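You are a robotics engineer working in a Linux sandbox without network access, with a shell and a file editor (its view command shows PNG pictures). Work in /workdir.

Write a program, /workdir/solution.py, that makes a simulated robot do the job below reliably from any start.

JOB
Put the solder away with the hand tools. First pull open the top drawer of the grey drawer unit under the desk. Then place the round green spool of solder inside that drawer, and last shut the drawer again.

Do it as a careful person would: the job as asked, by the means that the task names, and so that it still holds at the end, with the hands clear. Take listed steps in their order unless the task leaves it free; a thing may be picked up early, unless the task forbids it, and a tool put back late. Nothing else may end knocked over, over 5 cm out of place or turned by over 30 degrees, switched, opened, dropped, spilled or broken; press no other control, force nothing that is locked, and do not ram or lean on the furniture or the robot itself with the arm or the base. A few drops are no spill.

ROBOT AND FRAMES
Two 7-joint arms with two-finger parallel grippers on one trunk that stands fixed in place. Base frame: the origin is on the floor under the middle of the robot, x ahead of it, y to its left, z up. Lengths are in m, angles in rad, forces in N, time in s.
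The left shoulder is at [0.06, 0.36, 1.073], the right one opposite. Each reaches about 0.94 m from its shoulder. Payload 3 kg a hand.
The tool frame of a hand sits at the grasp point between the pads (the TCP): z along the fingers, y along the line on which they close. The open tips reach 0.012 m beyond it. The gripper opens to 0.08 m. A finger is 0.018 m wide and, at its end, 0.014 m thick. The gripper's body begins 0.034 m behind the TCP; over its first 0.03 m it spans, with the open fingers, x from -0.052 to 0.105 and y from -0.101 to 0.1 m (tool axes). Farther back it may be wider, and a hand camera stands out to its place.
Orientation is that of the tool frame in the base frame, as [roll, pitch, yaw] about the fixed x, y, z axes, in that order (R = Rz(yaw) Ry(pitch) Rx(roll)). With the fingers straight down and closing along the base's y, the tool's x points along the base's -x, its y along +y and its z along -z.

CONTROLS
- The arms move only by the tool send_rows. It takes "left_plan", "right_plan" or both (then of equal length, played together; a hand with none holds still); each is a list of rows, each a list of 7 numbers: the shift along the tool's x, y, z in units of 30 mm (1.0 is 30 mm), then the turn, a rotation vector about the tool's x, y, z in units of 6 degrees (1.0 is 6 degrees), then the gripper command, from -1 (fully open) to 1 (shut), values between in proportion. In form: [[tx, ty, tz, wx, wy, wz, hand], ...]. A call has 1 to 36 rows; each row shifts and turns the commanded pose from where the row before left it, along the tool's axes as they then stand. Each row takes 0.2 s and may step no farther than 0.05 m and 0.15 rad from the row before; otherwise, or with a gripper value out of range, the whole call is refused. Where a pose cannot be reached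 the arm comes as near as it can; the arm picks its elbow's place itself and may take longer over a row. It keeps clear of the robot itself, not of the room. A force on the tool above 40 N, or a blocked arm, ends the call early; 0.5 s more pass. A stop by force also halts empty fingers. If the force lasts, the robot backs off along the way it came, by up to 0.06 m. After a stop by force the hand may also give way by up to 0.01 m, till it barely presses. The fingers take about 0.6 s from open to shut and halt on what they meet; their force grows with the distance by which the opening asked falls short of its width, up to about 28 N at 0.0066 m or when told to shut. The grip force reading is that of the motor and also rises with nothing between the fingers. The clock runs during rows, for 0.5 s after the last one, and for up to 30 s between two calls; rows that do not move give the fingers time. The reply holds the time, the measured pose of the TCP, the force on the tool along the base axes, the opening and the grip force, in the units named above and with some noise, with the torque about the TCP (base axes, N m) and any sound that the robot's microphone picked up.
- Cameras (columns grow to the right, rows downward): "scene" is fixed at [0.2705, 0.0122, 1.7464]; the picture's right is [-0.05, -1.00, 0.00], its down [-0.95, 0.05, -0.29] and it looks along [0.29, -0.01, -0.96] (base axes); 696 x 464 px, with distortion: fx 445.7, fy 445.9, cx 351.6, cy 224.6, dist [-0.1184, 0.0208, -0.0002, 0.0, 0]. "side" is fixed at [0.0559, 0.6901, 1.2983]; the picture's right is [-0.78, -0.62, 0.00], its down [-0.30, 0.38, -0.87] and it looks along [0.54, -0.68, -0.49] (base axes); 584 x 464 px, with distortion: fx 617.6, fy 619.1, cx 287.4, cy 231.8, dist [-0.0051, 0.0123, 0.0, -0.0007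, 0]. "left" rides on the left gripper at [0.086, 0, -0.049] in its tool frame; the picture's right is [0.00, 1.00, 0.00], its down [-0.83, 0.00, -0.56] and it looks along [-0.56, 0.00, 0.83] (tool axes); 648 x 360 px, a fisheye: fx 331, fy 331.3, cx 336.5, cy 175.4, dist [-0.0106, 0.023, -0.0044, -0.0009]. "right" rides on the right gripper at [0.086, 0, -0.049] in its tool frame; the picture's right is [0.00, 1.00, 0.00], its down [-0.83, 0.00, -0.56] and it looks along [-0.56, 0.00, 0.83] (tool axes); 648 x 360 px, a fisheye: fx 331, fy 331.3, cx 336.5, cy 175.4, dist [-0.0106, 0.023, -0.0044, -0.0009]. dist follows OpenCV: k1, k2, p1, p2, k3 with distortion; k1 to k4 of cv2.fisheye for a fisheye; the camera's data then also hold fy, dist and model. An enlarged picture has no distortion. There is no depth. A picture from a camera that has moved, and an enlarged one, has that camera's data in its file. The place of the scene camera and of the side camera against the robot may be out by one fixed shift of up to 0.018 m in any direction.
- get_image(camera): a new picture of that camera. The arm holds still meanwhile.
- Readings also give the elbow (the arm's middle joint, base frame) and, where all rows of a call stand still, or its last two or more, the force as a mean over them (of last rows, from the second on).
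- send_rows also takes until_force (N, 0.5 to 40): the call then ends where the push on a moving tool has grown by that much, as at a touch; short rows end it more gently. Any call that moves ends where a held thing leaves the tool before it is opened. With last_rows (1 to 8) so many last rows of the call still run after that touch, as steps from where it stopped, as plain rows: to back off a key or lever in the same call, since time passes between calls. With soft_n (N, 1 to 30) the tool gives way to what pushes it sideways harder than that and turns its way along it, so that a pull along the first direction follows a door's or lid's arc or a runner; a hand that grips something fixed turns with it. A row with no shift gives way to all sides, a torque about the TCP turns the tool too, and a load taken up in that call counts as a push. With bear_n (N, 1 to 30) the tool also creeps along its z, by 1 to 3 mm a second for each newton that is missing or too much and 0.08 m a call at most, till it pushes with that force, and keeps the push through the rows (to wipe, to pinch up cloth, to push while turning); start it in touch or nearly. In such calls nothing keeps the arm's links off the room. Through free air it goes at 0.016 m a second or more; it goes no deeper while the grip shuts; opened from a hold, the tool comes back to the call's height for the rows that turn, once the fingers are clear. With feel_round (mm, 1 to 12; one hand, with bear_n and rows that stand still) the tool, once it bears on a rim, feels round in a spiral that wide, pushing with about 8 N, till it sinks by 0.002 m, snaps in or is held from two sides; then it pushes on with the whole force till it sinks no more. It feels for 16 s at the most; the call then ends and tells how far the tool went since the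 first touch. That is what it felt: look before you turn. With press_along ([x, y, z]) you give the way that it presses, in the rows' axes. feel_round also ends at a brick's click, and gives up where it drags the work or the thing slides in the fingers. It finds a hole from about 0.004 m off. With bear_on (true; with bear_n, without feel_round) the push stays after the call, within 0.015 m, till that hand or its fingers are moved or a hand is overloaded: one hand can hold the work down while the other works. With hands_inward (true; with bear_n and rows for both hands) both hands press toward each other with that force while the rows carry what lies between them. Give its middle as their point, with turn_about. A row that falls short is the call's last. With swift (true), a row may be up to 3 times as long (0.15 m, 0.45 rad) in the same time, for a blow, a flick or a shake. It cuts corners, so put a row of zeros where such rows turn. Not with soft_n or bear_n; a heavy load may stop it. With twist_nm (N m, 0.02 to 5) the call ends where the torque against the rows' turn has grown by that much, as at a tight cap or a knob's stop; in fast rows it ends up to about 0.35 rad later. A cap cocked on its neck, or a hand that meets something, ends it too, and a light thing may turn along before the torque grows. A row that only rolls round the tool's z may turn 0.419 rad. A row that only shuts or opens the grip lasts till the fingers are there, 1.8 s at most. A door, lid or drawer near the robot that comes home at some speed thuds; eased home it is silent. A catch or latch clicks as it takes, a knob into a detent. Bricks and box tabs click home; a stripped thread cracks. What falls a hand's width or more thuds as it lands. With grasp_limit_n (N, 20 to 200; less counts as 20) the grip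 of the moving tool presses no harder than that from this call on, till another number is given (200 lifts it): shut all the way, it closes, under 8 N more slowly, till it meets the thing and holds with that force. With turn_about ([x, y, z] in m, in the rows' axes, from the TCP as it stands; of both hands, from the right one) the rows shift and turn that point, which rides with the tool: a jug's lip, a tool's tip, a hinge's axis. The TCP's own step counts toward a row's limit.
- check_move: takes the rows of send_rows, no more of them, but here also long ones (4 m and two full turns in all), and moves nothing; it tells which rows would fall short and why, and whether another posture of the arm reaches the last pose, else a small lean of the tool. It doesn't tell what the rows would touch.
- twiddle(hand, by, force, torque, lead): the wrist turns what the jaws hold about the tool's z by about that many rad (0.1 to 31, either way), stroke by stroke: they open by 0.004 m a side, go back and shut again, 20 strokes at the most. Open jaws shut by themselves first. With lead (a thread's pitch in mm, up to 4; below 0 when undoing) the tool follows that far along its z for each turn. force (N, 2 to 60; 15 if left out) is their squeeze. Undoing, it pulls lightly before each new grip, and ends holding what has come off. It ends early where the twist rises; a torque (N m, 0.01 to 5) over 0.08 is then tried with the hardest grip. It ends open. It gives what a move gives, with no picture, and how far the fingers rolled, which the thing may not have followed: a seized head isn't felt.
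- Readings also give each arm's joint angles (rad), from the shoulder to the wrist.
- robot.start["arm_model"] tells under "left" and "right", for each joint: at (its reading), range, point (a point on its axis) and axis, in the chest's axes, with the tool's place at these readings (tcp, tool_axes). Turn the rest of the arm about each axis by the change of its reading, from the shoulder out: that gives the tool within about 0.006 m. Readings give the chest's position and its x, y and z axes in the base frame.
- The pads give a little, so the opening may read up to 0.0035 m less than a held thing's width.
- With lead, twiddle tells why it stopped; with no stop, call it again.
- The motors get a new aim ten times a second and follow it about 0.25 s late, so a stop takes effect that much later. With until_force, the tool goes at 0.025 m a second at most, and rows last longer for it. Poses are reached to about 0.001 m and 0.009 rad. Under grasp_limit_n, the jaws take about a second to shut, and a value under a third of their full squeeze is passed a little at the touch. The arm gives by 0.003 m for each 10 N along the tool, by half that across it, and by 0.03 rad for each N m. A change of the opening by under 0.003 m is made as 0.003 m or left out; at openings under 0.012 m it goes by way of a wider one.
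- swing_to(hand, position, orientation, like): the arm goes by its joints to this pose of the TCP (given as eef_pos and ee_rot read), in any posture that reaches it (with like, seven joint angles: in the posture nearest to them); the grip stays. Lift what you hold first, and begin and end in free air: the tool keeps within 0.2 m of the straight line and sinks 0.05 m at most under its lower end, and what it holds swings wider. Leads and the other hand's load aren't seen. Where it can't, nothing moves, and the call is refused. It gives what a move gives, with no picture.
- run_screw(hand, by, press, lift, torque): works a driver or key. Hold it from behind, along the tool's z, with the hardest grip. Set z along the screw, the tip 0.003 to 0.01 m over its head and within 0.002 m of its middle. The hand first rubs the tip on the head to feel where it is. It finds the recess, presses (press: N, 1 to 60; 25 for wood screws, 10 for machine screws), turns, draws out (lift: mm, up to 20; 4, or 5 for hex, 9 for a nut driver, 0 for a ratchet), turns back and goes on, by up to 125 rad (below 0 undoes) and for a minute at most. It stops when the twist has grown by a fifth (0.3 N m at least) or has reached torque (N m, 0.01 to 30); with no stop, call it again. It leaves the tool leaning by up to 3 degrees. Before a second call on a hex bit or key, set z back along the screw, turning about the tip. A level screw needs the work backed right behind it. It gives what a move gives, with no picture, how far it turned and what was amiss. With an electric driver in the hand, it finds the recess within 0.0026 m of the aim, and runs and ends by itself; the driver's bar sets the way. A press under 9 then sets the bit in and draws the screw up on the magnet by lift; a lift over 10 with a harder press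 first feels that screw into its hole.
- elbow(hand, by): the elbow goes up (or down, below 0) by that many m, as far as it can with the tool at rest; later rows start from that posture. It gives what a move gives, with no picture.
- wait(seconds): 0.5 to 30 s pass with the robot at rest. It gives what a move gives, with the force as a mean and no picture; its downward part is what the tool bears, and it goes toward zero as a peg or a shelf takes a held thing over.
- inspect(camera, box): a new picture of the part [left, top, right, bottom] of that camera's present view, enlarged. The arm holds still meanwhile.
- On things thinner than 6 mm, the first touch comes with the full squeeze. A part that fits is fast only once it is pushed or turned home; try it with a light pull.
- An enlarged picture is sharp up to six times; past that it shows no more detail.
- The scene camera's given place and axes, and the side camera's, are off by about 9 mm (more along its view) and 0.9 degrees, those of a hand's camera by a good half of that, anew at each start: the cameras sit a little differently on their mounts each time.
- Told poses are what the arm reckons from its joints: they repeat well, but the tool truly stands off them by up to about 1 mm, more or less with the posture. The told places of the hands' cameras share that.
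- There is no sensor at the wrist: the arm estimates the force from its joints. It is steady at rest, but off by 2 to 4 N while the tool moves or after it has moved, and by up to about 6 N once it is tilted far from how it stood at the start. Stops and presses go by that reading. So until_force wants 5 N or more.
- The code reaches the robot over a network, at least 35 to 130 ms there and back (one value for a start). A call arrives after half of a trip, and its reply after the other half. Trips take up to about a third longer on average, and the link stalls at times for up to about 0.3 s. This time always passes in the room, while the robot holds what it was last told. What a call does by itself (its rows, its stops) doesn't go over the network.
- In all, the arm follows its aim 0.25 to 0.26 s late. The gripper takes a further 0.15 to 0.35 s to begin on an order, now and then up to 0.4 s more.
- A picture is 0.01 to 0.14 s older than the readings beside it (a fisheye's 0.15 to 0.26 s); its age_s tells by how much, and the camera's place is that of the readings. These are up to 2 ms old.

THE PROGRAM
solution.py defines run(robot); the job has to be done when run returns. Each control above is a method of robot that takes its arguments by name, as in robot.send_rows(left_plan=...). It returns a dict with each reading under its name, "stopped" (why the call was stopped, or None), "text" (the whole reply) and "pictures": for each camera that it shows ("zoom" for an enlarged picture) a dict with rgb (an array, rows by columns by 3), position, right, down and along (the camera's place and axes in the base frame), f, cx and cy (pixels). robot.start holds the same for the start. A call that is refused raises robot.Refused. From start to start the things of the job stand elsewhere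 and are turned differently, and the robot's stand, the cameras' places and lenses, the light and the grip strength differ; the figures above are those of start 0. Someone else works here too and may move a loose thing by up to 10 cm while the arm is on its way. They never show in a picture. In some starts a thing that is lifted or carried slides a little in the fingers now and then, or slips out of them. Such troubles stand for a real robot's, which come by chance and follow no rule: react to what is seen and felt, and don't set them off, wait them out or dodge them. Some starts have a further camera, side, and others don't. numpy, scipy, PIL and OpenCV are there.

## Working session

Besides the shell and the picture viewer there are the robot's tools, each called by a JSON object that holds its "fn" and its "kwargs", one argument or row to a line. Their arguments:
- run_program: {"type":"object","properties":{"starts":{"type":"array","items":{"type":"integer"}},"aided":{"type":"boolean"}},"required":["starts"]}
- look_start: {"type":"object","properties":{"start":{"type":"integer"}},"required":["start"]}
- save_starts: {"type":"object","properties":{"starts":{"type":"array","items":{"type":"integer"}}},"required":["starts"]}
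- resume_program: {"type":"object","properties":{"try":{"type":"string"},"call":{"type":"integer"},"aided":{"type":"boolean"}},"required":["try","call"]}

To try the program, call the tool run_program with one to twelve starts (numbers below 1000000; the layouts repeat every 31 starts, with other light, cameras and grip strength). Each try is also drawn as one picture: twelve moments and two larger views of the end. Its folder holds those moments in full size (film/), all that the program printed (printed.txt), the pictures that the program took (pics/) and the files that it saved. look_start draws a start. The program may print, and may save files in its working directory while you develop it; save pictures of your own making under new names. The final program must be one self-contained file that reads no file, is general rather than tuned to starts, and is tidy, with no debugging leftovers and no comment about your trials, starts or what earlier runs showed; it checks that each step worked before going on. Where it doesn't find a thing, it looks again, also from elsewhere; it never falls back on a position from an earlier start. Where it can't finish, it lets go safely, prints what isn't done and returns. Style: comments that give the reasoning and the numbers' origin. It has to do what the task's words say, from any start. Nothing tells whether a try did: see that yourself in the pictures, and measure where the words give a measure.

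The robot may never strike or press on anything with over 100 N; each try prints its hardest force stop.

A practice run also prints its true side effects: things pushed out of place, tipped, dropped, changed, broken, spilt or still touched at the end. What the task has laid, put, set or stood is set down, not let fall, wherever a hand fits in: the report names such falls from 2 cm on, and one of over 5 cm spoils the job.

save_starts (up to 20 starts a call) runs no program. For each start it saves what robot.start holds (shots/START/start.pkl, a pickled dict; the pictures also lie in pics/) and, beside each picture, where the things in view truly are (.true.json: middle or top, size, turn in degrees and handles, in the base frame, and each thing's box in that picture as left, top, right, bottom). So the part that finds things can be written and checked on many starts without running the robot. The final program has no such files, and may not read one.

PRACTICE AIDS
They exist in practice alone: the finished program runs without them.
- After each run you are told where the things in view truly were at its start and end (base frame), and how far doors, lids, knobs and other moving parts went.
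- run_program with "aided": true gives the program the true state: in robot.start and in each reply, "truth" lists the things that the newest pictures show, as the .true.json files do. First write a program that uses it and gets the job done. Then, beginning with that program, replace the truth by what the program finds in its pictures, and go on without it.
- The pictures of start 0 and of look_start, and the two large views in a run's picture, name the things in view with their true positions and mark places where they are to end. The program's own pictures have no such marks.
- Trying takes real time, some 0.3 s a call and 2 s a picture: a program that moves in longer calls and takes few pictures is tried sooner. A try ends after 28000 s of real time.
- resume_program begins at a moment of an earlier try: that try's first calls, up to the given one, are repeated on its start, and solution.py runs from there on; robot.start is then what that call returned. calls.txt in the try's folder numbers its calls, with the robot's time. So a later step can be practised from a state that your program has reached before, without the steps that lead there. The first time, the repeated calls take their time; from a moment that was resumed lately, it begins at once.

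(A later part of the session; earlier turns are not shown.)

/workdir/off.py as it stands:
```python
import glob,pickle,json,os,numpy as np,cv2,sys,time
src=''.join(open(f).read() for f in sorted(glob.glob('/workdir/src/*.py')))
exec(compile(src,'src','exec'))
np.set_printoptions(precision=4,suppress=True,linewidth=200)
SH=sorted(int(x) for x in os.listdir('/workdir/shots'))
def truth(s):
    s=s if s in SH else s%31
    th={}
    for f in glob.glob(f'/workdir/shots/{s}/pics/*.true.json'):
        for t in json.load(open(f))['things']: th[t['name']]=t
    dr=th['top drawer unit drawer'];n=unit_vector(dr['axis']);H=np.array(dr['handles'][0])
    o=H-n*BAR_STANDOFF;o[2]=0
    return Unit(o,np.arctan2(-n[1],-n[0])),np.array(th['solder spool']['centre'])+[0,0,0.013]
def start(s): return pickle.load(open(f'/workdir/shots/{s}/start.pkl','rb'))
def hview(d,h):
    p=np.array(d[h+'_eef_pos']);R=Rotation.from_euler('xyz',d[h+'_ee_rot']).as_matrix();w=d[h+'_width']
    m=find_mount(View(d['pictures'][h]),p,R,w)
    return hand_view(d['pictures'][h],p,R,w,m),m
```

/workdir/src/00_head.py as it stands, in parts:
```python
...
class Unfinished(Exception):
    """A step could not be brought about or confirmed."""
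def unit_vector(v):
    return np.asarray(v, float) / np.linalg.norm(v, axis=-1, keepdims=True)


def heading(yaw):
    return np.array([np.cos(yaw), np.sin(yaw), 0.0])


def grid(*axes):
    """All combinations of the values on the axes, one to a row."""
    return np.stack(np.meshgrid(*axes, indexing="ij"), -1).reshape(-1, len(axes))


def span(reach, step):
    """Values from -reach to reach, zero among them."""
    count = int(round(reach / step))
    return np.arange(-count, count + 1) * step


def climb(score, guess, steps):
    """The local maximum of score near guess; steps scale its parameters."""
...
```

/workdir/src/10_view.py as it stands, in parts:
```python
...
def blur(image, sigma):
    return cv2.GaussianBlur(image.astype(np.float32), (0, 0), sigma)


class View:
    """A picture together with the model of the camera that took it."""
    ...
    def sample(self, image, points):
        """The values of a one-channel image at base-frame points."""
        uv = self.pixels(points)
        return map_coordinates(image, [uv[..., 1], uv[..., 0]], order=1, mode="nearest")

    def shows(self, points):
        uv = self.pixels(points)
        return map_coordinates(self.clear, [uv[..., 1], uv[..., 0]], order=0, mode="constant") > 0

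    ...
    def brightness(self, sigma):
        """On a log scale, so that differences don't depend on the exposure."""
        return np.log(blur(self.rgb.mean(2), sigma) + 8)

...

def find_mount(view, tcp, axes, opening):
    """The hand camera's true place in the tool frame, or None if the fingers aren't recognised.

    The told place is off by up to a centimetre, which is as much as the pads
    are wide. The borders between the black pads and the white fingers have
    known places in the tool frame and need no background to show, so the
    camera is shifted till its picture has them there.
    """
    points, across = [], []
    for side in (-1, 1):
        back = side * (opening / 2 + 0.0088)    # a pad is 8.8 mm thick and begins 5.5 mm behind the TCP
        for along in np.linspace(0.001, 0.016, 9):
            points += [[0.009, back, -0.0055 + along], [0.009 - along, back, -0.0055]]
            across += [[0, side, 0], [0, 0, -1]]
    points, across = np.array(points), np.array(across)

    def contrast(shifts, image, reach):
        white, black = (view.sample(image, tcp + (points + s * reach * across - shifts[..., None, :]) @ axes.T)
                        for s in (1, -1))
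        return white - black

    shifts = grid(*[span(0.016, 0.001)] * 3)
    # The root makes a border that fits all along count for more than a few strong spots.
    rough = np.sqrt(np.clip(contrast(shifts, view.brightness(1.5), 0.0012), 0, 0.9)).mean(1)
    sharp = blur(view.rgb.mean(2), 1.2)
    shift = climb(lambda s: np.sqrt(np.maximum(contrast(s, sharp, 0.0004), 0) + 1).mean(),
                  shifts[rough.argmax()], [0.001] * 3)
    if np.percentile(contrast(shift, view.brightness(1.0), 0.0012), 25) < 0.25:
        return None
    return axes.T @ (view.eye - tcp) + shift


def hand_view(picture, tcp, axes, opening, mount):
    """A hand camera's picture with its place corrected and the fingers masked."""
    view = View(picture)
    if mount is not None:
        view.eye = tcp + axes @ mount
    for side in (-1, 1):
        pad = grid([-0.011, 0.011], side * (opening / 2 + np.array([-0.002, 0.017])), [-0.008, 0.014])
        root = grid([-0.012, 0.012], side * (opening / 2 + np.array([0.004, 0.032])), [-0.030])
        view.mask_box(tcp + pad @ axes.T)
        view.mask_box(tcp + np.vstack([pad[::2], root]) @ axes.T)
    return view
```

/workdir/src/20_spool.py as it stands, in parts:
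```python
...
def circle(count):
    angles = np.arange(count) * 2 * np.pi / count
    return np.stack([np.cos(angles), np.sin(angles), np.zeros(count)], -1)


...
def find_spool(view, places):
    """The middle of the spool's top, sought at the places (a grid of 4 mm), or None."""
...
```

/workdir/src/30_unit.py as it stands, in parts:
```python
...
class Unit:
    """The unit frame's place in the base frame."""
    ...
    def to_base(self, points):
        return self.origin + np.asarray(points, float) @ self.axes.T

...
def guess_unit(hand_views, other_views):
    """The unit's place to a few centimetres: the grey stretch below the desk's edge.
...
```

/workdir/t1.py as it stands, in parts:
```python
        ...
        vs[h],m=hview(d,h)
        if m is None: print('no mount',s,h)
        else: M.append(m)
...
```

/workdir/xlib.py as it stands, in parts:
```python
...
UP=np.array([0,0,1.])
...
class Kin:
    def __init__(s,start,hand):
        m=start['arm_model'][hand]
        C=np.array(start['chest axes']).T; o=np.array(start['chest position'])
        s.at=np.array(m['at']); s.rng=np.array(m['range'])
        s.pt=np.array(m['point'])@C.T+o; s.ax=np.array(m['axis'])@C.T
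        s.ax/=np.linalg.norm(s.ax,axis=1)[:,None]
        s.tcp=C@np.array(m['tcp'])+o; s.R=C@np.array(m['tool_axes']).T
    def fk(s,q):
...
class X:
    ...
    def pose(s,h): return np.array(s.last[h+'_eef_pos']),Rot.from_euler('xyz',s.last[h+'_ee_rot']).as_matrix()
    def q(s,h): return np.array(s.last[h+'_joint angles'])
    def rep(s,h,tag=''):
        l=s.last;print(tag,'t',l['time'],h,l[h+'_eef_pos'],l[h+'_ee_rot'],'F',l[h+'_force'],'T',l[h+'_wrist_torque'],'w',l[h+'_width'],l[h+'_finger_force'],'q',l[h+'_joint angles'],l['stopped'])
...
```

View /workdir/v/a.png

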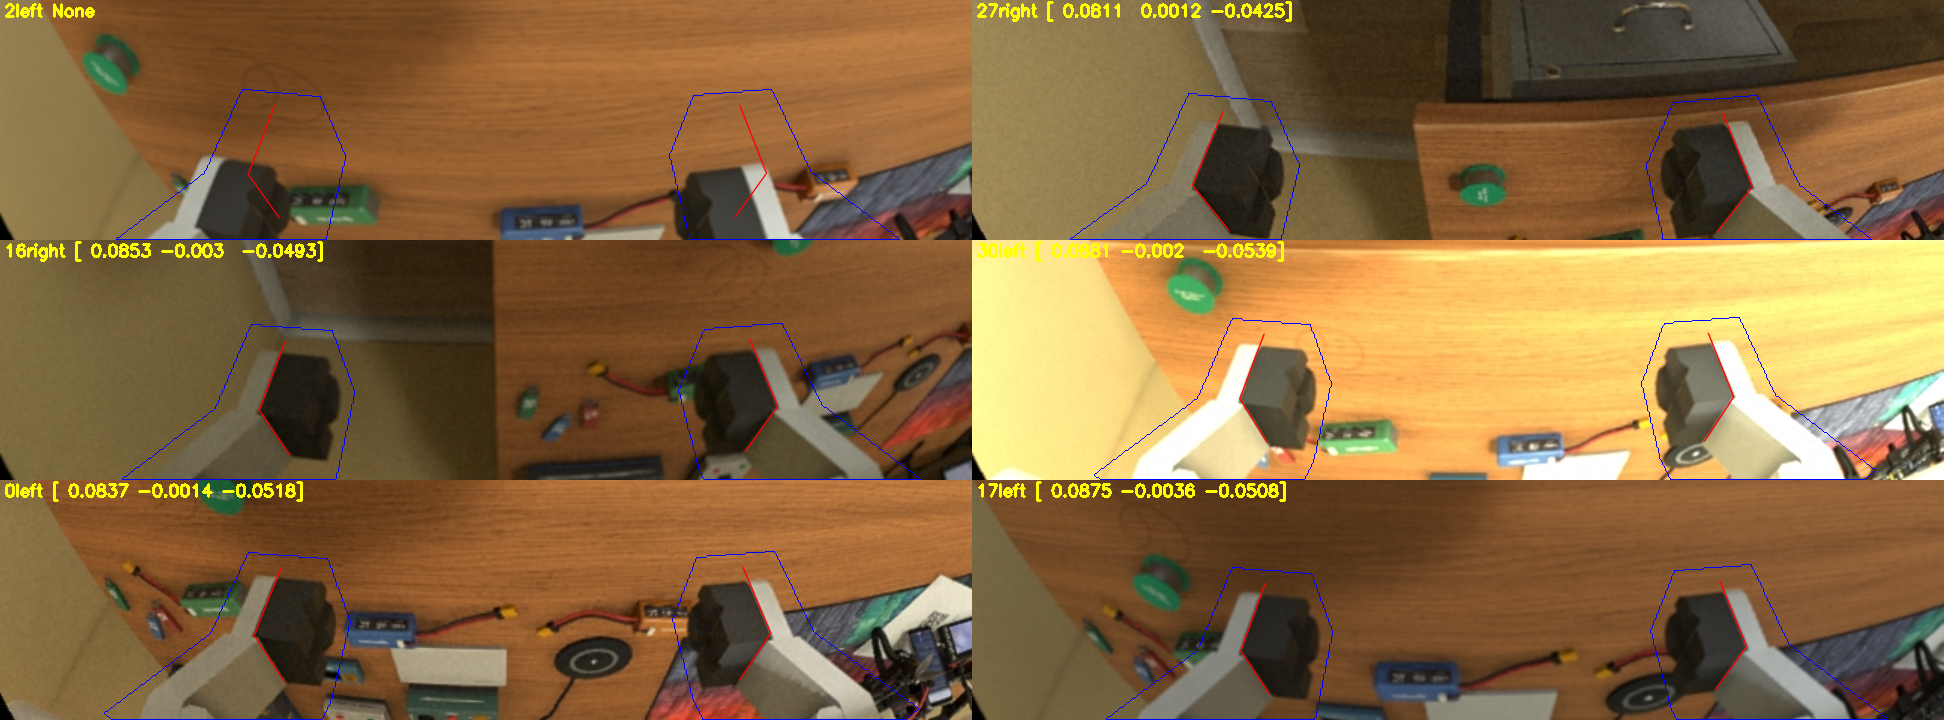

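```bash
cd /workdir; cat > t3.py <<'E'
from off import *
zs=np.arange(0.005,0.015,0.0002);ys=np.arange(0.005,0.018,0.0002);A=[];B=[];C=[]
for s in SH:
    d=start(s)
    for h in ('left','right'):
        v,m=hview(d,h)
        if m is None: continue
        p=np.array(d[h+'_eef_pos']);R=Rotation.from_euler('xyz',d[h+'_ee_rot']).as_matrix();w=d[h+'_width'];g=v.rgb.mean(2)
        for sd in (-1,1):
            A.append(v.sample(g,p+grid([0.009],[sd*(w/2+0.005)],zs)@R.T));C.append(v.sample(g,p+grid([0.009],[sd*(w/2+0.0112)],zs)@R.T))
            B.append(v.sample(g,p+grid([0.009],sd*(w/2+ys),[0.002])@R.T))
print(zs[np.diff(np.mean(A,0)).argmax()]+1e-4,zs[np.diff(np.mean(C,0)).argmin()]+1e-4,ys[np.diff(np.mean(B,0)).argmax()]+1e-4,ys[np.diff(np.mean(B,0)).argmin()]+1e-4)
E
python3 t3.py
```

```text
0.008899999999999993 0.008899999999999993 0.008899999999999993 0.013699999999999986
```

```bash
cd /workdir; python3 - <<'E'
import re
s=open('src/10_view.py').read()
a=s.index('def find_mount');b=s.index('def hand_view')
s=s[:a]+'''def find_mount(view, tcp, axes, opening):
    """The hand camera's true place in the tool frame, or None if the fingers aren't recognised.

    The told place can be off by over a centimetre, which is more than half a
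    pad's width. The black pads on the white fingers have known places in the
    tool frame, so the camera is shifted till its picture has them there.
    """
    face, thickness, root, tip = 0.009, 0.0088, -0.0055, 0.0089    # a pad, measured in enlarged pictures
    points, outward = [], []
    for side, share in itertools.product((-1, 1), np.linspace(0.1, 0.9, 8)):
        back = side * (opening / 2 + thickness)
        points += [[face, back, root + share * (tip - root)], [face - 2 * face * share, back, root],
                   [face, back - side * thickness * share * 0.8, tip]]
        outward += [[0, side, 0], [0, 0, -1], [0, 0, 1]]
    points, outward = np.array(points), np.array(outward)

    def contrast(shifts, image, reach):
        """Brighter outside the pad than inside; zero where the picture has ended."""
        outside, inside = (tcp + (points + s * reach * outward - shifts[..., None, :]) @ axes.T for s in (1, -1))
        return (view.sample(image, outside) - view.sample(image, inside)) * view.shows(outside)

    shifts = grid(*[span(0.021, 0.0012)] * 3)
    # The root makes a border that fits all along count for more than a few strong spots.
    rough = np.sqrt(np.clip(contrast(shifts, view.brightness(1.5), 0.0013), 0, 0.9)).mean(1)
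    sharp = blur(view.rgb.mean(2), 1.2)
    shift = climb(lambda s: np.sqrt(np.maximum(contrast(s, sharp, 0.0004), 0) + 1).mean(),
                  shifts[rough.argmax()], [0.001] * 3)
    if np.percentile(contrast(shift, view.brightness(1.0), 0.0012), 40) < 0.25:
        return None
    return axes.T @ (view.eye - tcp) + shift


'''+s[b:]
open('src/10_view.py','w').write(s)
E
cat > t4.py <<'E'
from off import *
M=[];A=[];b=[]
for s in SH:
    d=start(s);U,S=truth(s)
    for h in ('left','right'):
        v,m=hview(d,h)
        if m is None: print('no mount',s,h);continue
        M.append(m)
        if s==2: print(m)
        t=find_spool(v,S+grid(span(0.04,0.004),span(0.04,0.004),[0]))
        if t is None or not v.shows(S+circle(16)*0.03).all(): continue
        r=(S-v.eye);r=r/-r[2]
        A+=[[1,0,r[0]],[0,1,r[1]]];b+=list((t-S)[:2]*1000)
M=np.array(M)*1000;print(M.mean(0),M.std(0),M.min(0),M.max(0))
A=np.array(A);b=np.array(b);x=np.linalg.lstsq(A,b,rcond=None)[0];r=b-A@x;print(len(b),x,r.std(),np.sqrt(np.diag(np.linalg.inv(A.T@A)))*r.std())
E
time python3 t4.py
```

```text
[ 0.0843  0.0054 -0.0353]
[ 0.084   0.0011 -0.0476]
[ 84.2236   0.4843 -48.9411] [4.006  3.0027 5.0447] [ 74.2818  -5.8898 -61.9208] [ 93.4448   8.5641 -35.2824]
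104 [-0.6064 -0.5536 -0.3893] 3.6791077425966128 [0.811  0.5669 0.5354]
real	1m24.709s
user	1m3.388s
sys	0m13.218s
```

```bash
cd /workdir; sed -i 's/span(0.021, 0.0012)/span(0.021, 0.0015)/; s/view.brightness(1.5), 0.0013)/view.brightness(1.8), 0.0015)/' src/10_view.py
cat > src/50_arm.py <<'E'
# ---------------------------------------------------------------- the arms

FULLY_OPEN = 0.080
ROW_TIME, ROW_SHIFT, ROW_TURN = 0.2, 0.030, np.radians(6)    # the units of send_rows
ROWS_A_CALL = 36
BRISK, STEADY, GENTLE = 0.20, 0.10, 0.04    # top speeds in m/s: free air, with a load, near a touch
TURN_SPEED = 0.6                            # rad/s; a row allows 0.75
STRAIGHT_ELBOW = 0.47                       # joint 4's angle at which the arm is longest


def upright(yaw, lean=0.0):
    """Tool axes with the fingers down and the camera behind them, looking along yaw.

    A lean swings the fingertips forward, toward yaw, about their closing line.
    """
    return Rotation.from_euler("zyz", [0.0, np.pi - lean, yaw]).as_matrix()


class Chain:
    """An arm's kinematics from the model that the robot tells. Works on many postures at once."""

    def __init__(self, start, name):
        model = start["arm_model"][name]
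        chest, axes = np.array(start["chest position"]), np.array(start["chest axes"])
        self.home = np.array(model["at"])
        self.low, self.high = np.array(model["range"]).T
        self.points = chest + np.array(model["point"]) @ axes
        self.joint_axes = unit_vector(np.array(model["axis"]) @ axes)
        self.tcp = chest + np.array(model["tcp"]) @ axes
        self.tool = (np.array(model["tool_axes"]) @ axes).T
        self.shoulder = self.points[0]

    def forward(self, postures):
        """The TCP, the tool's axes, and a point and the axis of each joint."""
        turn, shift = np.tile(np.eye(3), (len(postures), 1, 1)), np.zeros((len(postures), 3))
        points, axes = [], []
        for point, axis, angles in zip(self.points, self.joint_axes, (postures - self.home).T):
            points.append(turn @ point + shift)
            axes.append(turn @ axis)
            turn = turn @ Rotation.from_rotvec(angles[:, None] * axis).as_matrix()
            shift = points[-1] - turn @ point
        return turn @ self.tcp + shift, turn @ self.tool, np.stack(points, 1), np.stack(axes, 1)

    def solve(self, postures, tcp, tool, rounds=60):
        """Damped least squares from the postures toward a pose: the new postures and how easy they are.

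        Ease is the least room that any joint has left, in rad, or below zero
        by the miss where the pose isn't reached.
        """
        lever = 0.3    # weighs a rad of turn against a m of shift
        for _ in range(rounds):
            at, turned, points, axes = self.forward(postures)
            error = np.hstack([tcp - at, lever * Rotation.from_matrix(tool @ turned.swapaxes(1, 2)).as_rotvec()])
            miss = np.linalg.norm(error, axis=1)
            if miss.max() < 2e-4:
                break
            jacobian = np.concatenate([np.cross(axes, at[:, None] - points), lever * axes], 2)
            # Joints near a limit are made reluctant, as the arm's own controller makes them.
            free = np.clip(np.minimum(postures - self.low, self.high - postures) / 0.25, 0.05, 1)[..., None]
            damping = (1e-4 + 0.02 * miss)[:, None, None] * np.eye(6)
            pull = np.linalg.solve(jacobian.swapaxes(1, 2) @ (free * jacobian) + damping, error[..., None])
            step = ((free * jacobian) @ pull)[..., 0]
            step *= np.minimum(1, 0.4 / (np.abs(step).max(1, keepdims=True) + 1e-9))
            postures = np.clip(postures + step, self.low, self.high)
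        room = np.minimum(postures - self.low, self.high - postures).min(1)
        return postures, np.where(miss < 1e-3, np.minimum(room, postures[:, 3] - STRAIGHT_ELBOW), -miss)

    def ease(self, tcps, tools):
        """How easily each pose is reached in the start's kind of posture: elbow up, wrist unflipped."""
        tcps, tools = np.reshape(tcps, (-1, 3)), np.reshape(tools, (-1, 3, 3))
        best = np.full(len(tcps), -np.inf)
        for roll in (-2.8, -1.0, 0.8):    # the last joint's range, covered in three tries
            seeds = np.tile(np.append(self.home[:6], roll), (len(tcps), 1))
            postures, ease = self.solve(seeds, tcps, tools)
            best = np.maximum(best, np.where(np.abs(postures[:, 4]) < 1.6, ease, -1.0))
        return best

    def follow(self, posture, poses):
        """The least ease along a path of poses."""
        postures, least = np.array([posture]), np.inf
        for tcp, tool in poses:
            postures, ease = self.solve(postures, tcp, tool, rounds=15)
            least = min(least, ease[0])
        return least


class Dropped(Unfinished):
    """The thing in the hand has left it."""


class Hand:
    """Moves one arm and takes its camera's pictures."""

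    def __init__(self, robot, name):
        self.robot, self.name = robot, name
        self.chain = Chain(robot.start, name)
        self.asked_opening = FULLY_OPEN
        self.parked = False
        self.read(robot.start)
        self.mount = None
        self.first_view = self.view_of(robot.start["pictures"][name])

    def read(self, reply):
        self.tcp = np.array(reply[self.name + "_eef_pos"])
        self.tool = Rotation.from_euler("xyz", reply[self.name + "_ee_rot"]).as_matrix()
        self.posture = np.array(reply[self.name + "_joint angles"])
        self.opening = reply[self.name + "_width"]
        self.force = np.array(reply[self.name + "_force"])
        self.stopped = reply["stopped"]

    def view_of(self, picture):
        if self.mount is None and self.opening > 0.07:    # wide fingers give the best scale
            self.mount = find_mount(View(picture), self.tcp, self.tool, self.opening)
        return hand_view(picture, self.tcp, self.tool, self.opening, self.mount)

    def look(self):
        return self.view_of(self.robot.get_image(camera=self.name)["pictures"][self.name])

    def bearing(self, point):
        """The yaw at which a point lies from the shoulder."""
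        dx, dy, _ = point - self.chain.shoulder
        return np.arctan2(dy, dx)

    def path(self, poses, speed):
        """Poses a row apart along straight legs. Each leg eases in and out, so its corners aren't cut
        and nothing in the drawer is set rolling."""
        def leg(start, start_tool, end, turn):
            seconds = max(np.linalg.norm(end - start) / speed, np.linalg.norm(turn) / TURN_SPEED)
            rows = max(1, int(np.ceil(seconds / ROW_TIME)) + 2)
            pace = np.minimum(np.minimum(np.arange(1, rows + 1), np.arange(rows, 0, -1)), 2) / 2
            return [(start + (end - start) * share, start_tool @ Rotation.from_rotvec(turn * share).as_matrix())
                    for share in np.cumsum(pace) / pace.sum()]

        path = [(self.tcp, self.tool)]
        for end, end_tool in poses:
            turn = Rotation.from_matrix(path[-1][1].T @ end_tool).as_rotvec()
            angle = np.linalg.norm(turn)
            ways = [leg(*path[-1], end, turn)]
            if angle > 1.0:    # the wrist may run out of travel on the short way round
                ways.append(leg(*path[-1], end, turn * (1 - 2 * np.pi / angle)))
                ways.sort(key=lambda way: self.chain.follow(self.posture, path + way) < 0.02)
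            path += ways[0]
        return path

    def rows(self, path):
        grip = 1 - 2 * self.asked_opening / FULLY_OPEN
        return [[*(tool.T @ (end - start) / ROW_SHIFT).tolist(),
                 *(Rotation.from_matrix(tool.T @ end_tool).as_rotvec() / ROW_TURN).tolist(), float(grip)]
                for (start, tool), (end, end_tool) in zip(path, path[1:])]

    def send(self, rows, **options):
        self.parked = False
        for first in range(0, len(rows), ROWS_A_CALL):
            self.read(self.robot.send_rows(**{self.name + "_plan": rows[first:first + ROWS_A_CALL]}, **options))
            if self.stopped:
                break

    def can_follow(self, *poses):
        """Asks the robot, which also knows its own body's shape."""
        rows = self.rows([(self.tcp, self.tool), *poses])
        return "fall short" not in self.robot.check_move(**{self.name + "_plan": rows})["text"]

    def is_at(self, tcp, tool):
        # Several times the 1 mm and 0.009 rad to which poses are reached.
        return (np.linalg.norm(tcp - self.tcp) < 0.005
                and Rotation.from_matrix(self.tool.T @ tool).magnitude() < 0.04)

    def glide(self, *poses, speed=BRISK):
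        """Goes through the poses, and makes sure that it got to the last."""
        holding = self.holds_something()
        for way in (poses, poses[-1:]):
            self.send(self.rows(self.path(way, speed)))
            if holding and not self.holds_something():
                raise Dropped(f"the {self.name} hand lost its hold")
            if self.is_at(*poses[-1]):
                return
            if self.stopped or np.linalg.norm(poses[-1][0] - self.tcp) > 0.02:
                break    # only a small remainder is safe to make good in a straight line
        raise Unfinished(f"the {self.name} hand fell short of its aim ({self.stopped or 'out of reach'})")

    def shift(self, by, speed=BRISK):
        self.glide((self.tcp + by, self.tool), speed=speed)

    def feel(self, tcp, force):
        """Goes slowly toward a place till the push has grown by force. Tells whether it touched."""
        self.send(self.rows(self.path([(tcp, self.tool)], 0.02)), until_force=force)
        return bool(self.stopped)

    def swing(self, tcp, tool, posture):
        self.parked = False
        self.read(self.robot.swing_to(hand=self.name, position=tcp.tolist(), like=posture.tolist(),
                                      orientation=Rotation.from_matrix(tool).as_euler("xyz").tolist()))
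        if not self.is_at(tcp, tool):
            raise Unfinished(f"the {self.name} arm could not change its posture ({self.stopped})")

    def set_opening(self, opening):
        self.asked_opening = opening
        self.send(self.rows([(self.tcp, self.tool)] * 2))

    def holds_something(self):
        return self.asked_opening == 0 and self.opening > 0.005


E
cat > src/60_plan.py <<'E'
# ---------------------------------------------------------------- reaching the handle

FIRST_PULL = 0.16     # by the handle: about as far as the wrist can come back before it meets the robot's stand
FULL_PULL = 0.37      # of the runners' 0.415, so the drawer never hits their stop
LAST_PUSH = 0.12      # what is left for the handle when shutting
LANE = -0.245         # unit-frame x where the hand goes up and down, clear of the handle after the first pull
TURNING_HEIGHT = 0.95    # a swing sinks by 0.05 at most and the hand is 0.11 wide: that stays above the desk


def bar(unit, pull=0.0):
    return unit.to_base([-BAR_STANDOFF - pull, 0.0, BAR_HEIGHT])


def stand_clearance(tcps, tools, points):
    """From the wrist to the plate that carries the arms (front edge at x = 0.16, 0.68 to 0.74 high)."""
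    balls = np.stack([tcps - 0.25 * tools[..., 2], points[:, 4], (points[:, 3] + 3 * points[:, 4]) / 4], 1)
    return np.hypot(np.maximum(balls[..., 0] - 0.16, 0), np.maximum(np.abs(balls[..., 2] - 0.71) - 0.03, 0)).min(1) - 0.06


def plan_handle_grips(unit, hands):
    """Ways to pinch the bar from above and below, best first: (hand, tool axes, posture at the turning place).

    The handle is low and may be at the very end of an arm's reach, and there
    only a flipped wrist gets the fingers level enough. So many postures are
    tried along the whole way. Above 35 degrees of pitch the gripper's body
    would meet the unit's top edge.
    """
    pitch, yaw, roll, _ = np.radians(grid([15, 20, 25, 30, 35], span(24, 8), [90, -90], range(10))).T
    level = Rotation.from_euler("zyx", np.stack([roll, np.pi / 2 + pitch, 0 * pitch], 1))
    about_closing_line = Rotation.from_rotvec(np.outer(yaw, [0, 1, 0]))
    tools = unit.axes @ (level * about_closing_line).as_matrix()
    way = [[x, 0, BAR_HEIGHT] for x in np.linspace(-BAR_STANDOFF + 0.008, LANE, 8)]
    way += [[LANE, 0, z] for z in np.linspace(BAR_HEIGHT, TURNING_HEIGHT, 10)[1:]]
    random, plans = np.random.default_rng(0), []
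    for hand in hands:
        chain = hand.chain
        # Seeds with the elbow up and the upper arm forward; the wrist is anywhere.
        postures = random.uniform(chain.low, chain.high, (len(tools), 7))
        postures[:, :4] = random.uniform([-0.8, 1.0, -0.5, 0.8], [0.8, 1.6, 0.5, 1.8], (len(tools), 4))
        score = np.full(len(tools), 0.3)    # more room than that is of no further use
        for number, tcp in enumerate(unit.to_base(way)):
            postures, ease = chain.solve(postures, tcp, tools, rounds=10 if number else 80)
            clearance = stand_clearance(*chain.forward(postures)[:3])
            score = np.minimum(score, np.minimum(ease, 8 * clearance))
        taste = 0.05 * (np.abs(pitch - np.radians(25)) + np.abs(yaw))
        plans += [(score[k] - taste[k], hand, tools[k], postures[k]) for k in np.flatnonzero(score > 0)]
    return [plan[1:] for plan in sorted(plans, key=lambda plan: -plan[0])]


E
cat > src/70_job.py <<'E'
# ---------------------------------------------------------------- the job

TRAVEL_HEIGHT = 0.83    # the fingertips and a held spool pass over the desk and the spool
GRIP_DEPTH = 0.006      # of the TCP under the spool's top
HANDLE_OPENING = 0.036


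class Job:
    def __init__(self, robot):
        self.robot = robot
        self.hands = [Hand(robot, "left"), Hand(robot, "right")]
        self.unit = None
        self.pull = 0.0
        self.handle_grip = None

    def park(self, hand):
        if not hand.parked:
            place = hand.chain.shoulder * [0, 1.2, 0] + [0.40, 0.0, 1.02]
            risen = np.append(hand.tcp[:2], max(hand.tcp[2], TRAVEL_HEIGHT))
            hand.glide((risen, hand.tool), (place, upright(0.0)))
            hand.parked = True

    def use(self, hand):
        for other in self.hands:
            if other is not hand:
                self.park(other)
        return hand

    def handiest(self, *poses):
        tcps, tools = zip(*poses)
        return self.use(max(self.hands, key=lambda hand: hand.chain.ease(tcps, tools).min()))

    def locate_unit(self):
        fixed = [View(self.robot.start["pictures"]["scene"])]
        guess = guess_unit([hand.first_view for hand in self.hands], fixed)
        pose = guess.to_base([-0.27, 0.0, TRAVEL_HEIGHT]), upright(guess.yaw)
        hand = self.handiest(pose)
        hand.glide(pose)
        self.unit = fit_unit(hand.look(), guess)

    def take_handle(self):
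        unit = self.unit
        turning, lane = unit.to_base([LANE, 0, TURNING_HEIGHT]), unit.to_base([LANE, 0, BAR_HEIGHT])
        for hand, tool, posture in ([self.handle_grip] if self.handle_grip else plan_handle_grips(unit, self.hands)[:6]):
            self.use(hand)
            hand.glide((turning, upright(hand.bearing(turning))))
            self.upright_posture = hand.posture
            hand.set_opening(HANDLE_OPENING)
            hand.swing(turning, tool, posture)
            if hand.can_follow((lane, tool), (bar(unit, -0.003), tool), (lane, tool), (turning, tool)):
                break
            hand.swing(turning, upright(hand.bearing(turning)), self.upright_posture)
        else:
            raise Unfinished("no arm reaches the handle")
        self.handle_grip = hand, tool, posture
        hand.glide((lane, tool), (bar(unit, self.pull + 0.08), tool))
        view = hand.look()
        if self.pull == 0:
            self.unit = fit_unit(view, unit)
        hand.glide((bar(self.unit, self.pull), tool), speed=STEADY)
        hand.set_opening(0.0)
        hand.look()
        return hand

    def leave_handle(self, hand):
        hand.set_opening(HANDLE_OPENING)
        turning = self.unit.to_base([LANE, 0, TURNING_HEIGHT])
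        hand.glide((self.unit.to_base([LANE, 0, BAR_HEIGHT]), hand.tool), speed=STEADY)
        hand.look()
        hand.glide((turning, hand.tool))
        hand.swing(turning, upright(hand.bearing(turning)), self.upright_posture)

    def at_front(self, pull, offset, height=FRONT_TOP - 0.013):
        lean = np.radians(np.interp(pull, [FIRST_PULL, FULL_PULL], [15, 0]))
        return self.unit.to_base([offset - pull, 0.0, height]), upright(self.unit.yaw, lean)

    def slide_drawer(self, goal):
        touch, gap = (FRONT_THICKNESS + 0.011, 0.013) if goal > self.pull else (-0.011, -0.015)
        first, last = self.at_front(self.pull, touch + gap), self.at_front(goal, touch)
        hand = self.handiest(first, last)
        hand.glide(self.at_front(self.pull, touch + gap, TRAVEL_HEIGHT))
        hand.look()
        hand.set_opening(0.0)
        hand.glide(self.at_front(self.pull, touch + gap, FRONT_TOP + 0.025))
        hand.feel(first[0], 10)
        hand.glide(last, speed=0.08)
        hand.glide(self.at_front(goal, touch + gap), self.at_front(goal, touch + gap, TRAVEL_HEIGHT))
        hand.set_opening(FULLY_OPEN)
        self.pull = goal
        return hand

    def open_drawer(self):
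        hand = self.take_handle()
        hand.glide((bar(self.unit, FIRST_PULL), hand.tool), speed=0.08)
        self.pull = FIRST_PULL
        self.leave_handle(hand)
        hand = self.slide_drawer(FULL_PULL)
        hand.glide((self.unit.to_base([0.07 - self.pull, 0, 0.78]), upright(self.unit.yaw, -0.2)))
        hand.look()
        self.robot.inspect(camera=hand.name, box=[144, 0, 504, 360])
        hand.glide((self.unit.to_base([0.16 - self.pull, 0, 0.70]), upright(self.unit.yaw, -0.4)))
        hand.look()
        hand.shift(UP * 0.14)

    def desk_places(self):
        return self.unit.to_base(grid(np.arange(-0.07, 0.6, 0.004), np.arange(-0.5, 0.8, 0.004), [DESK_TOP + SPOOL_HEIGHT]))

    def grasp_pose(self, hand, top, lean):
        yaw = hand.bearing(top)
        return top - UP * GRIP_DEPTH, upright(yaw + np.pi, -lean) if lean else upright(yaw)

    def pick(self, hand, top, lean):
        hand.set_opening(FULLY_OPEN)
        for back in (0.13, 0.045):
            tcp, tool = self.grasp_pose(hand, top, lean)
            hand.glide((tcp - tool[:, 2] * back, tool))
            top = find_spool(hand.look(), self.desk_places())
        tcp, tool = self.grasp_pose(hand, top, lean)
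        hand.glide((tcp - tool[:, 2] * 0.045, tool))
        hand.feel(tcp, 10)
        hand.look()
        hand.set_opening(0.0)
        hand.look()

    def stow_spool(self):
        unit = self.unit
        spot = unit.to_base([FRONT_THICKNESS - self.pull + 0.115, -0.10, DRAWER_FLOOR + SPOOL_HEIGHT - GRIP_DEPTH])
        tool = upright(unit.yaw - np.pi / 2)
        for hand in self.hands:
            self.park(hand)
        top = find_spool(View(self.robot.get_image(camera="scene")["pictures"]["scene"]), self.desk_places())
        hand = self.handiest((spot, tool))
        if hand.chain.ease(*self.grasp_pose(hand, top + heading(hand.bearing(top)) * 0.015, 0.0))[0] < 0.1:
            leans = np.radians([20, 25, 30, 35, 40, 45])
            ease, lean, fetcher = max(((min(h.chain.ease(*self.grasp_pose(h, top, lean))[0], 0.35), -lean, h)
                                       for h in self.hands for lean in leans), key=lambda a: a[:2])
            self.use(fetcher)
            self.pick(fetcher, top, -lean)
            top = unit.to_base([0.0, -0.10, DESK_TOP + SPOOL_HEIGHT])
            tcp, slant = self.grasp_pose(fetcher, top, -lean)
            fetcher.glide((fetcher.tcp + UP * 0.012, fetcher.tool), (tcp + UP * 0.012, slant), speed=STEADY)
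            fetcher.feel(tcp - UP * 0.005, 6)
            fetcher.set_opening(FULLY_OPEN)
            fetcher.shift(-slant[:, 2] * 0.13)
            self.use(hand)
        self.pick(hand, top, 0.0)
        hand.shift(UP * 0.025, STEADY)
        hand.look()
        edge = np.append(unit.to_base([-0.01, -0.10, 0])[:2], hand.tcp[2])
        over = np.append(spot[:2], hand.tcp[2])
        hand.glide((edge, tool), (over, tool), speed=STEADY)
        hand.glide((spot + UP * 0.05, tool), speed=STEADY)
        hand.look()
        hand.feel(spot - UP * 0.006, 6)
        hand.look()
        hand.set_opening(0.062)
        hand.shift(UP * 0.09, STEADY)
        hand.look()
        hand.glide((np.append(spot[:2], TRAVEL_HEIGHT), tool))

    def shut_drawer(self):
        self.slide_drawer(LAST_PUSH)
        hand = self.take_handle()
        hand.glide((bar(self.unit, 0.015), hand.tool), speed=0.06)
        hand.feel(bar(self.unit, -0.008), 10)
        self.pull = 0.0
        self.leave_handle(hand)


def run(robot):
    job = Job(robot)
    try:
        job.locate_unit()
        job.open_drawer()
        job.stow_spool()
        job.shut_drawer()
        for hand in job.hands:
            job.park(hand)
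    except (Unfinished, robot.Refused) as reason:
        print("Not done:", reason)
E
cat > dev.py <<'E'


# ======== development overlay ========
import pickle as _pk, traceback as _tb, time as _tm
np.set_printoptions(precision=4, suppress=True, linewidth=200)
_REC = []; _LOG = open("dev.log", "w"); _ST = {}
def _log(*a): print(*a, file=_LOG, flush=True)
class _Spy:
    def __init__(s, r): s._r = r; s.start = r.start; s.Refused = r.Refused; s.n = 0; s.last = r.start; _ST['spy'] = s; s.note(r.start)
    def note(s, rep):
        for t in rep.get('truth') or []: _ST[t['name']] = t
    def __getattr__(s, name):
        f = getattr(s._r, name)
        def call(**kw):
            s.n += 1
            who = '>'.join(fr.name for fr in _tb.extract_stack()[:-1] if fr.name not in ('run', '_run', 'send', '<module>') and 'solution' in fr.filename)
            try: rep = f(**kw)
            except Exception as e: _log(s.n, who, name, 'REFUSED', e); raise
            s.note(rep)
            h = kw.get('hand') or ('left' if 'left_plan' in kw else 'right')
            if name in ('send_rows', 'swing_to', 'wait'):
                s.last = rep
                extra = [l for l in rep['text'].split('\n') if not l.startswith(('left_', 'right_', 'chest', 'time', 'left joints', 'right joints'))]
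                _log(s.n, rep['time'], who, h[0], rep[h + '_eef_pos'], 'F', rep[h + '_force'], 'w', rep[h + '_width'], 'q', np.round(rep[h + '_joint angles'], 2).tolist(), rep['stopped'] or '', extra or '')
            elif name == 'check_move': _log(s.n, who, rep['text'])
            else:
                c = kw['camera']; l = s.last
                _REC.append(dict(n=s.n, who=who, cam=c, kind=name, pic=list(rep['pictures'].values())[0], truth=rep.get('truth'),
                                 pose={k: l[c + k] for k in ('_eef_pos', '_ee_rot', '_width')} if c in ('left', 'right') else None))
                _log(s.n, who, name, c)
            return rep
        return call
_run = run
def run(robot):
    spy = _Spy(robot)
    try: _run(spy)
    finally: _pk.dump(dict(start=robot.start, rec=_REC), open('rec.pkl', 'wb'))
E
cat > stub.py <<'E'
def fit_unit(view, guess):
    dr = _ST['top drawer unit drawer']; n = unit_vector(dr['axis']); o = np.array(dr['handles'][0]) - n * (BAR_STANDOFF + dr['now']); o[2] = 0
    return Unit(o, np.arctan2(-n[1], -n[0]))
E
cat > t5.py <<'E'
from off import *
class H: pass
print(upright(0),upright(0,0.3)[:,2],upright(np.pi,-0.3)[:,2])
for s in (0,3,8,10,12,16,2):
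    d=start(s);U,S=truth(s);hs=[]
    for n in ('left','right'):
        h=H();h.name=n;h.chain=Chain(d,n);hs.append(h)
    t0=time.time();P=plan_handle_grips(U,hs);print(s,len(P),round(time.time()-t0,1))
    for h,tool,q in P[:2]:
        T=U.axes.T@tool
        qq=q[None]
        for z in np.linspace(0.95,0.546,9): qq,e=h.chain.solve(qq,U.to_base([LANE,0,z]),tool)
        for x in np.linspace(LANE,-0.04,9): qq,e=h.chain.solve(qq,U.to_base([x,0,0.546]),tool)
        print('  ',h.name,T[:,2],T[:,1],q.round(2),qq[0].round(2),e)
E
python3 t5.py
```

```text
[[-1.  0.  0.]
 [ 0.  1.  0.]
 [-0.  0. -1.]] [ 0.2955  0.     -0.9553] [ 0.2955 -0.     -0.9553]
0 114 2.9
   right [ 0.8975  0.1392 -0.4185] [0.4226 0.     0.9063] [ 0.51  0.12  0.2   2.42 -2.27  0.69 -2.02] [ 0.44  1.55  0.09  1.06 -2.66  0.68 -1.86] [0.1764]
   right [ 0.866  0.    -0.5  ] [-0.5    0.    -0.866] [ 0.53  0.13  0.2   2.39 -1.96  0.69  0.88] [ 0.44  1.56  0.11  1.03 -2.36  0.64  1.03] [0.1714]
3 326 2.1
   left [ 0.8112 -0.1392 -0.568 ] [0.5736 0.     0.8192] [ 0.74  0.04  0.01  2.47 -2.04  0.53  0.98] [ 0.56  1.43 -0.03  1.23 -2.53  0.53  1.37] [0.2978]
   left [ 0.8192  0.     -0.5736] [-0.5736  0.     -0.8192] [ 0.85  0.05 -0.05  2.47 -1.79  0.64 -2.34] [ 0.62  1.44 -0.08  1.22 -2.22  0.56 -1.97] [0.2886]
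8 7 2.3
   right [ 0.9063  0.     -0.4226] [0.4226 0.     0.9063] [ 0.78  0.16 -0.2   2.36 -2.2   0.65 -2.09] [ 0.45  1.68 -0.09  0.8  -2.34  0.54 -2.  ] [0.0494]
   right [ 0.9305  0.1392 -0.3387] [0.342  0.     0.9397] [ 0.71  0.16 -0.13  2.4  -2.5   0.7  -1.86] [ 0.45  1.67 -0.09  0.85 -2.67  0.62 -1.72] [0.0572]
10 146 3.0
   right [ 0.7483 -0.4067 -0.524 ] [-0.5736  0.     -0.8192] [-1.53  0.72  1.9   2.79 -1.51  1.75  0.77] [-0.6   1.34  0.45  1.83 -2.23  1.35  0.99] [0.3917]
   right [ 0.7912 -0.4067 -0.4568] [0.5   0.    0.866] [-1.59  0.5   1.98  2.8  -1.47  1.62 -2.3 ] [-0.48  1.32  0.36  1.82 -2.19  1.36 -2.04] [0.4048]
12 144 2.1
   left [ 0.828   0.4067 -0.3861] [-0.4226  0.     -0.9063] [ 1.16 -0.06 -0.39  2.68 -1.02  1.45 -2.22] [ 0.8   1.42 -0.51  1.85 -1.13  0.67 -1.89] [0.3055]
   left [ 0.828   0.4067 -0.3861] [-0.4226  0.     -0.9063] [-0.48 -0.21  1.25  2.7  -0.89  1.29 -2.32] [-0.13  1.32  0.3   1.84 -1.92  1.45 -1.86] [0.4085]
16 209 2.0
   right [ 0.8192  0.     -0.5736] [-0.5736  0.     -0.8192] [ 0.6  -0.05  0.09  2.59 -1.93  0.58  0.87] [ 0.47  1.37  0.01  1.38 -2.45  0.63  1.26] [0.3602]
   right [ 0.8192  0.     -0.5736] [-0.5736  0.     -0.8192] [ 0.26 -0.05  0.43  2.58 -1.93  0.57  0.87] [ 0.29  1.38  0.21  1.41 -2.54  0.73  1.11] [0.3198]
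2 135 2.2
   left [ 0.866  0.    -0.5  ] [0.5   0.    0.866] [ 0.69  0.15  0.06  2.37 -1.93  0.68  0.88] [ 0.5   1.57  0.03  0.98 -2.27  0.6   1.04] [0.1532]
   left [ 0.8975 -0.1392 -0.4185] [0.4226 0.     0.9063] [ 0.81  0.14 -0.08  2.4  -2.24  0.67  1.13] [ 0.56  1.57 -0.07  1.01 -2.53  0.61  1.36] [0.1539]
```

```bash
cd /workdir; cat src/*.py dev.py stub.py > solution.py
```

```text
(no output)
```

{"fn": "run_program", "kwargs": {
  "starts": [8],
  "aided": true
}}

```text
start 8: the program ran to its end; ended at 75 s after 39 calls; force stops 0; side effects: none; picture: runs/006_start8/film.png
truly, at the start (base frame, m): top drawer unit drawer middle [0.955, -0.08, 0.523], slid to 0.0 (shut 0.0, open 0.415); solder spool middle [0.949, -0.326, 0.763], turned -110.0 degrees
truly, at the end (base frame, m): top drawer unit drawer middle [0.591, -0.08, 0.523], slid to 0.3645 (shut 0.0, open 0.415); solder spool middle [0.949, -0.326, 0.763], turned -110.0 degrees; top drawer unit drawer inside top [0.687, -0.08, 0.482], turned -90.0 degrees; green pack plug middle [1.036, -0.277, 0.754], turned 132.0 degrees; green pack plus lead middle [1.065, -0.228, 0.761]; green pack minus lead middle [1.072, -0.23, 0.761]; usb stick middle [1.108, -0.358, 0.755], turned 84.0 degrees; flight pack middle [1.06, -0.135, 0.768], turned -76.0 degrees; usb stick middle [1.143, -0.272, 0.755], turned 97.0 degrees; usb stick middle [1.177, -0.315, 0.755], turned 71.0 degrees; insulating tape middle [0.747, -0.205, 0.492], turned -90.0 degrees; insulating tape middle [0.647, -0.2, 0.492], turned -90.0 degrees; hex key middle [0.727, -0.1, 0.485], turned -90.0 degrees
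truly, parts that move: top drawer unit drawer slides from 0 (shut) to 415 (open) mm: 0 at the start, 0 to 364.5 on the way, 364.5 at the end; second drawer unit drawer slides from 0 (shut) to 415 (open) mm: 0 at the start, 0 to 0 on the way, 0 at the end; third drawer unit drawer slides from 0 (shut) to 415 (open) mm: 0 at the start, 0 to 0 on the way, 0 at the end
Not done: the right hand fell short of its aim (out of reach)
```

```bash
cd /workdir; d=$(ls -d runs/* | tail -1); cut -c1-260 $d/dev.log
```

```text
1 3.8 locate_unit>handiest>use>park>glide r [0.3995, -0.4324, 1.0203] F [-0.8, 1.7, -0.4] w 0.0799 q [-0.11, -0.57, -0.1, 2.76, -0.07, 0.95, -0.16]  
2 6.0 locate_unit>glide l [0.5252, -0.0798, 0.8299] F [-0.4, 2.0, -0.3] w 0.0799 q [0.62, 0.61, 0.14, 1.86, -0.13, 0.68, 0.84]  
3 locate_unit>look get_image left
4 12.5 open_drawer>take_handle>use>park>glide l [0.3993, 0.4325, 1.0186] F [-0.1, 0.6, -1.8] w 0.0799 q [0.03, -0.58, -0.24, 2.76, -0.16, 0.96, -0.09]  
5 15.6 open_drawer>take_handle>glide r [0.5656, -0.0789, 0.9492] F [-0.9, -0.2, -0.9] w 0.0799 q [0.27, 0.25, 0.25, 2.09, -0.09, 0.82, 0.06]  
6 16.9 open_drawer>take_handle>set_opening r [0.5656, -0.0793, 0.9493] F [-0.8, -0.1, -0.9] w 0.0358 q [0.27, 0.25, 0.25, 2.09, -0.09, 0.82, 0.06]  
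7 20.6 open_drawer>take_handle>swing r [0.5647, -0.0806, 0.9497] F [-0.8, 0.2, -1.3] w 0.0358 q [0.74, 0.16, -0.15, 2.36, -2.2, 0.66, -2.1]  
8 open_drawer>take_handle>can_follow every row is in reach
9 25.1 open_drawer>take_handle>glide r [0.6906, -0.0788, 0.547] F [-2.0, 0.0, -1.3] w 0.0358 q [0.61, 1.44, -0.13, 1.31, -2.42, 0.74, -1.74]  
10 open_drawer>take_handle>look get_image right
11 26.9 open_drawer>take_handle>glide r [0.7703, -0.0798, 0.5458] F [-2.2, 1.3, -1.3] w 0.0358 q [0.47, 1.69, -0.12, 0.79, -2.31, 0.53, -2.0]  
12 28.3 open_drawer>take_handle>set_opening r [0.7705, -0.0799, 0.546] F [-1.7, -0.4, 1.4] w 0.0115 q [0.47, 1.69, -0.12, 0.79, -2.32, 0.53, -1.99]  
13 open_drawer>take_handle>look get_image right
14 31.5 open_drawer>glide r [0.6115, -0.0798, 0.546] F [1.8, 3.4, 2.4] w 0.0115 q [0.71, 1.33, -0.11, 1.62, -2.43, 0.92, -1.61]  
15 33.1 open_drawer>leave_handle>set_opening r [0.6114, -0.0799, 0.5458] F [-0.9, 1.3, -0.7] w 0.0365 q [0.71, 1.33, -0.11, 1.62, -2.42, 0.92, -1.61]  
16 34.6 open_drawer>leave_handle>glide r [0.563, -0.0808, 0.5451] F [0.1, 0.4, -0.4] w 0.0365 q [0.77, 1.28, -0.1, 1.76, -2.39, 1.0, -1.57]  
17 open_drawer>leave_handle>look get_image right
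18 37.9 open_drawer>leave_handle>glide r [0.5665, -0.0797, 0.95] F [-1.6, 0.9, -2.7] w 0.0365 q [0.82, 0.17, -0.24, 2.36, -2.2, 0.65, -2.08]  
19 41.5 open_drawer>leave_handle>swing r [0.5648, -0.0805, 0.95] F [-0.3, -0.4, -0.9] w 0.0365 q [0.28, 0.24, 0.23, 2.1, -0.07, 0.81, 0.05]  
20 43.5 open_drawer>slide_drawer>glide r [0.6928, -0.0793, 0.8297] F [-0.8, 0.5, 0.1] w 0.0365 q [0.44, 0.68, -0.02, 1.81, -0.23, 0.43, 0.62]  
21 open_drawer>slide_drawer>look get_image right
22 44.7 open_drawer>slide_drawer>set_opening r [0.693, -0.0801, 0.8296] F [-0.3, 1.1, -0.7] w 0.0 q [0.44, 0.68, -0.02, 1.82, -0.23, 0.43, 0.62]  
23 46.6 open_drawer>slide_drawer>glide r [0.6932, -0.0795, 0.645] F [-0.8, 0.0, 0.3] w 0.0 q [0.47, 1.12, -0.07, 1.58, -0.24, 0.22, 0.67]  
24 49.6 open_drawer>slide_drawer>feel r [0.6925, -0.0798, 0.6077] F [-1.0, 0.1, 0.8] w 0.0 q [0.47, 1.22, -0.07, 1.49, -0.23, 0.2, 0.68]  
25 53.4 open_drawer>slide_drawer>glide r [0.4707, -0.0801, 0.6065] F [4.2, -0.3, 0.8] w 0.0 q [0.54, 0.94, 0.02, 2.13, -0.25, 0.06, 0.79]  
26 56.1 open_drawer>slide_drawer>glide r [0.482, -0.0808, 0.8292] F [-0.8, -0.2, -2.5] w 0.0 q [0.39, 0.33, 0.18, 2.37, -0.13, 0.45, 0.68]  
27 57.5 open_drawer>slide_drawer>set_opening r [0.4821, -0.0805, 0.8292] F [-1.4, 0.6, -1.5] w 0.0799 q [0.39, 0.33, 0.18, 2.37, -0.13, 0.45, 0.68]  
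28 58.8 open_drawer>glide r [0.5104, -0.0798, 0.7806] F [-1.1, 0.3, -0.8] w 0.0799 q [0.3, 0.55, 0.23, 2.14, -0.03, 0.65, 0.53]  
29 open_drawer>look get_image right
30 open_drawer inspect right
31 60.7 open_drawer>glide r [0.6006, -0.08, 0.6993] F [-0.8, -0.7, 0.1] w 0.0799 q [0.26, 0.98, 0.2, 1.54, -0.01, 1.0, 0.42]  
32 open_drawer>look get_image right
33 62.5 open_drawer>shift>glide r [0.5996, -0.0807, 0.8395] F [0.5, -0.2, -2.3] w 0.0799 q [0.24, 0.7, 0.23, 1.65, 0.02, 1.18, 0.43]  
34 66.3 stow_spool>park>glide r [0.3989, -0.4306, 1.0205] F [0.4, 0.1, -1.8] w 0.0799 q [-0.16, -0.58, -0.04, 2.77, -0.03, 0.95, -0.18]  
35 stow_spool get_image scene
36 67.8 stow_spool>pick>set_opening r [0.399, -0.4303, 1.0205] F [0.3, 0.0, -1.6] w 0.0799 q [-0.16, -0.58, -0.04, 2.77, -0.03, 0.95, -0.18]  
37 74.0 stow_spool>pick>glide r [0.8587, -0.316, 0.861] F [-2.6, 0.3, -0.8] w 0.0799 q [0.3, 0.94, -0.17, 1.44, 1.28, -0.0, 2.06]  
38 stow_spool>pick>look get_image right
39 75.3 stow_spool>pick>glide r [0.8818, -0.3205, 0.8381] F [-1.6, 0.0, -0.8] w 0.0799 q [0.52, 1.14, -0.56, 1.28, 1.55, 0.21, 2.09]  ['right hand out of reach, approached as far as the arm can: row 3 (row 3: joint 7 at its end (1 is at the shoulder); short by
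```

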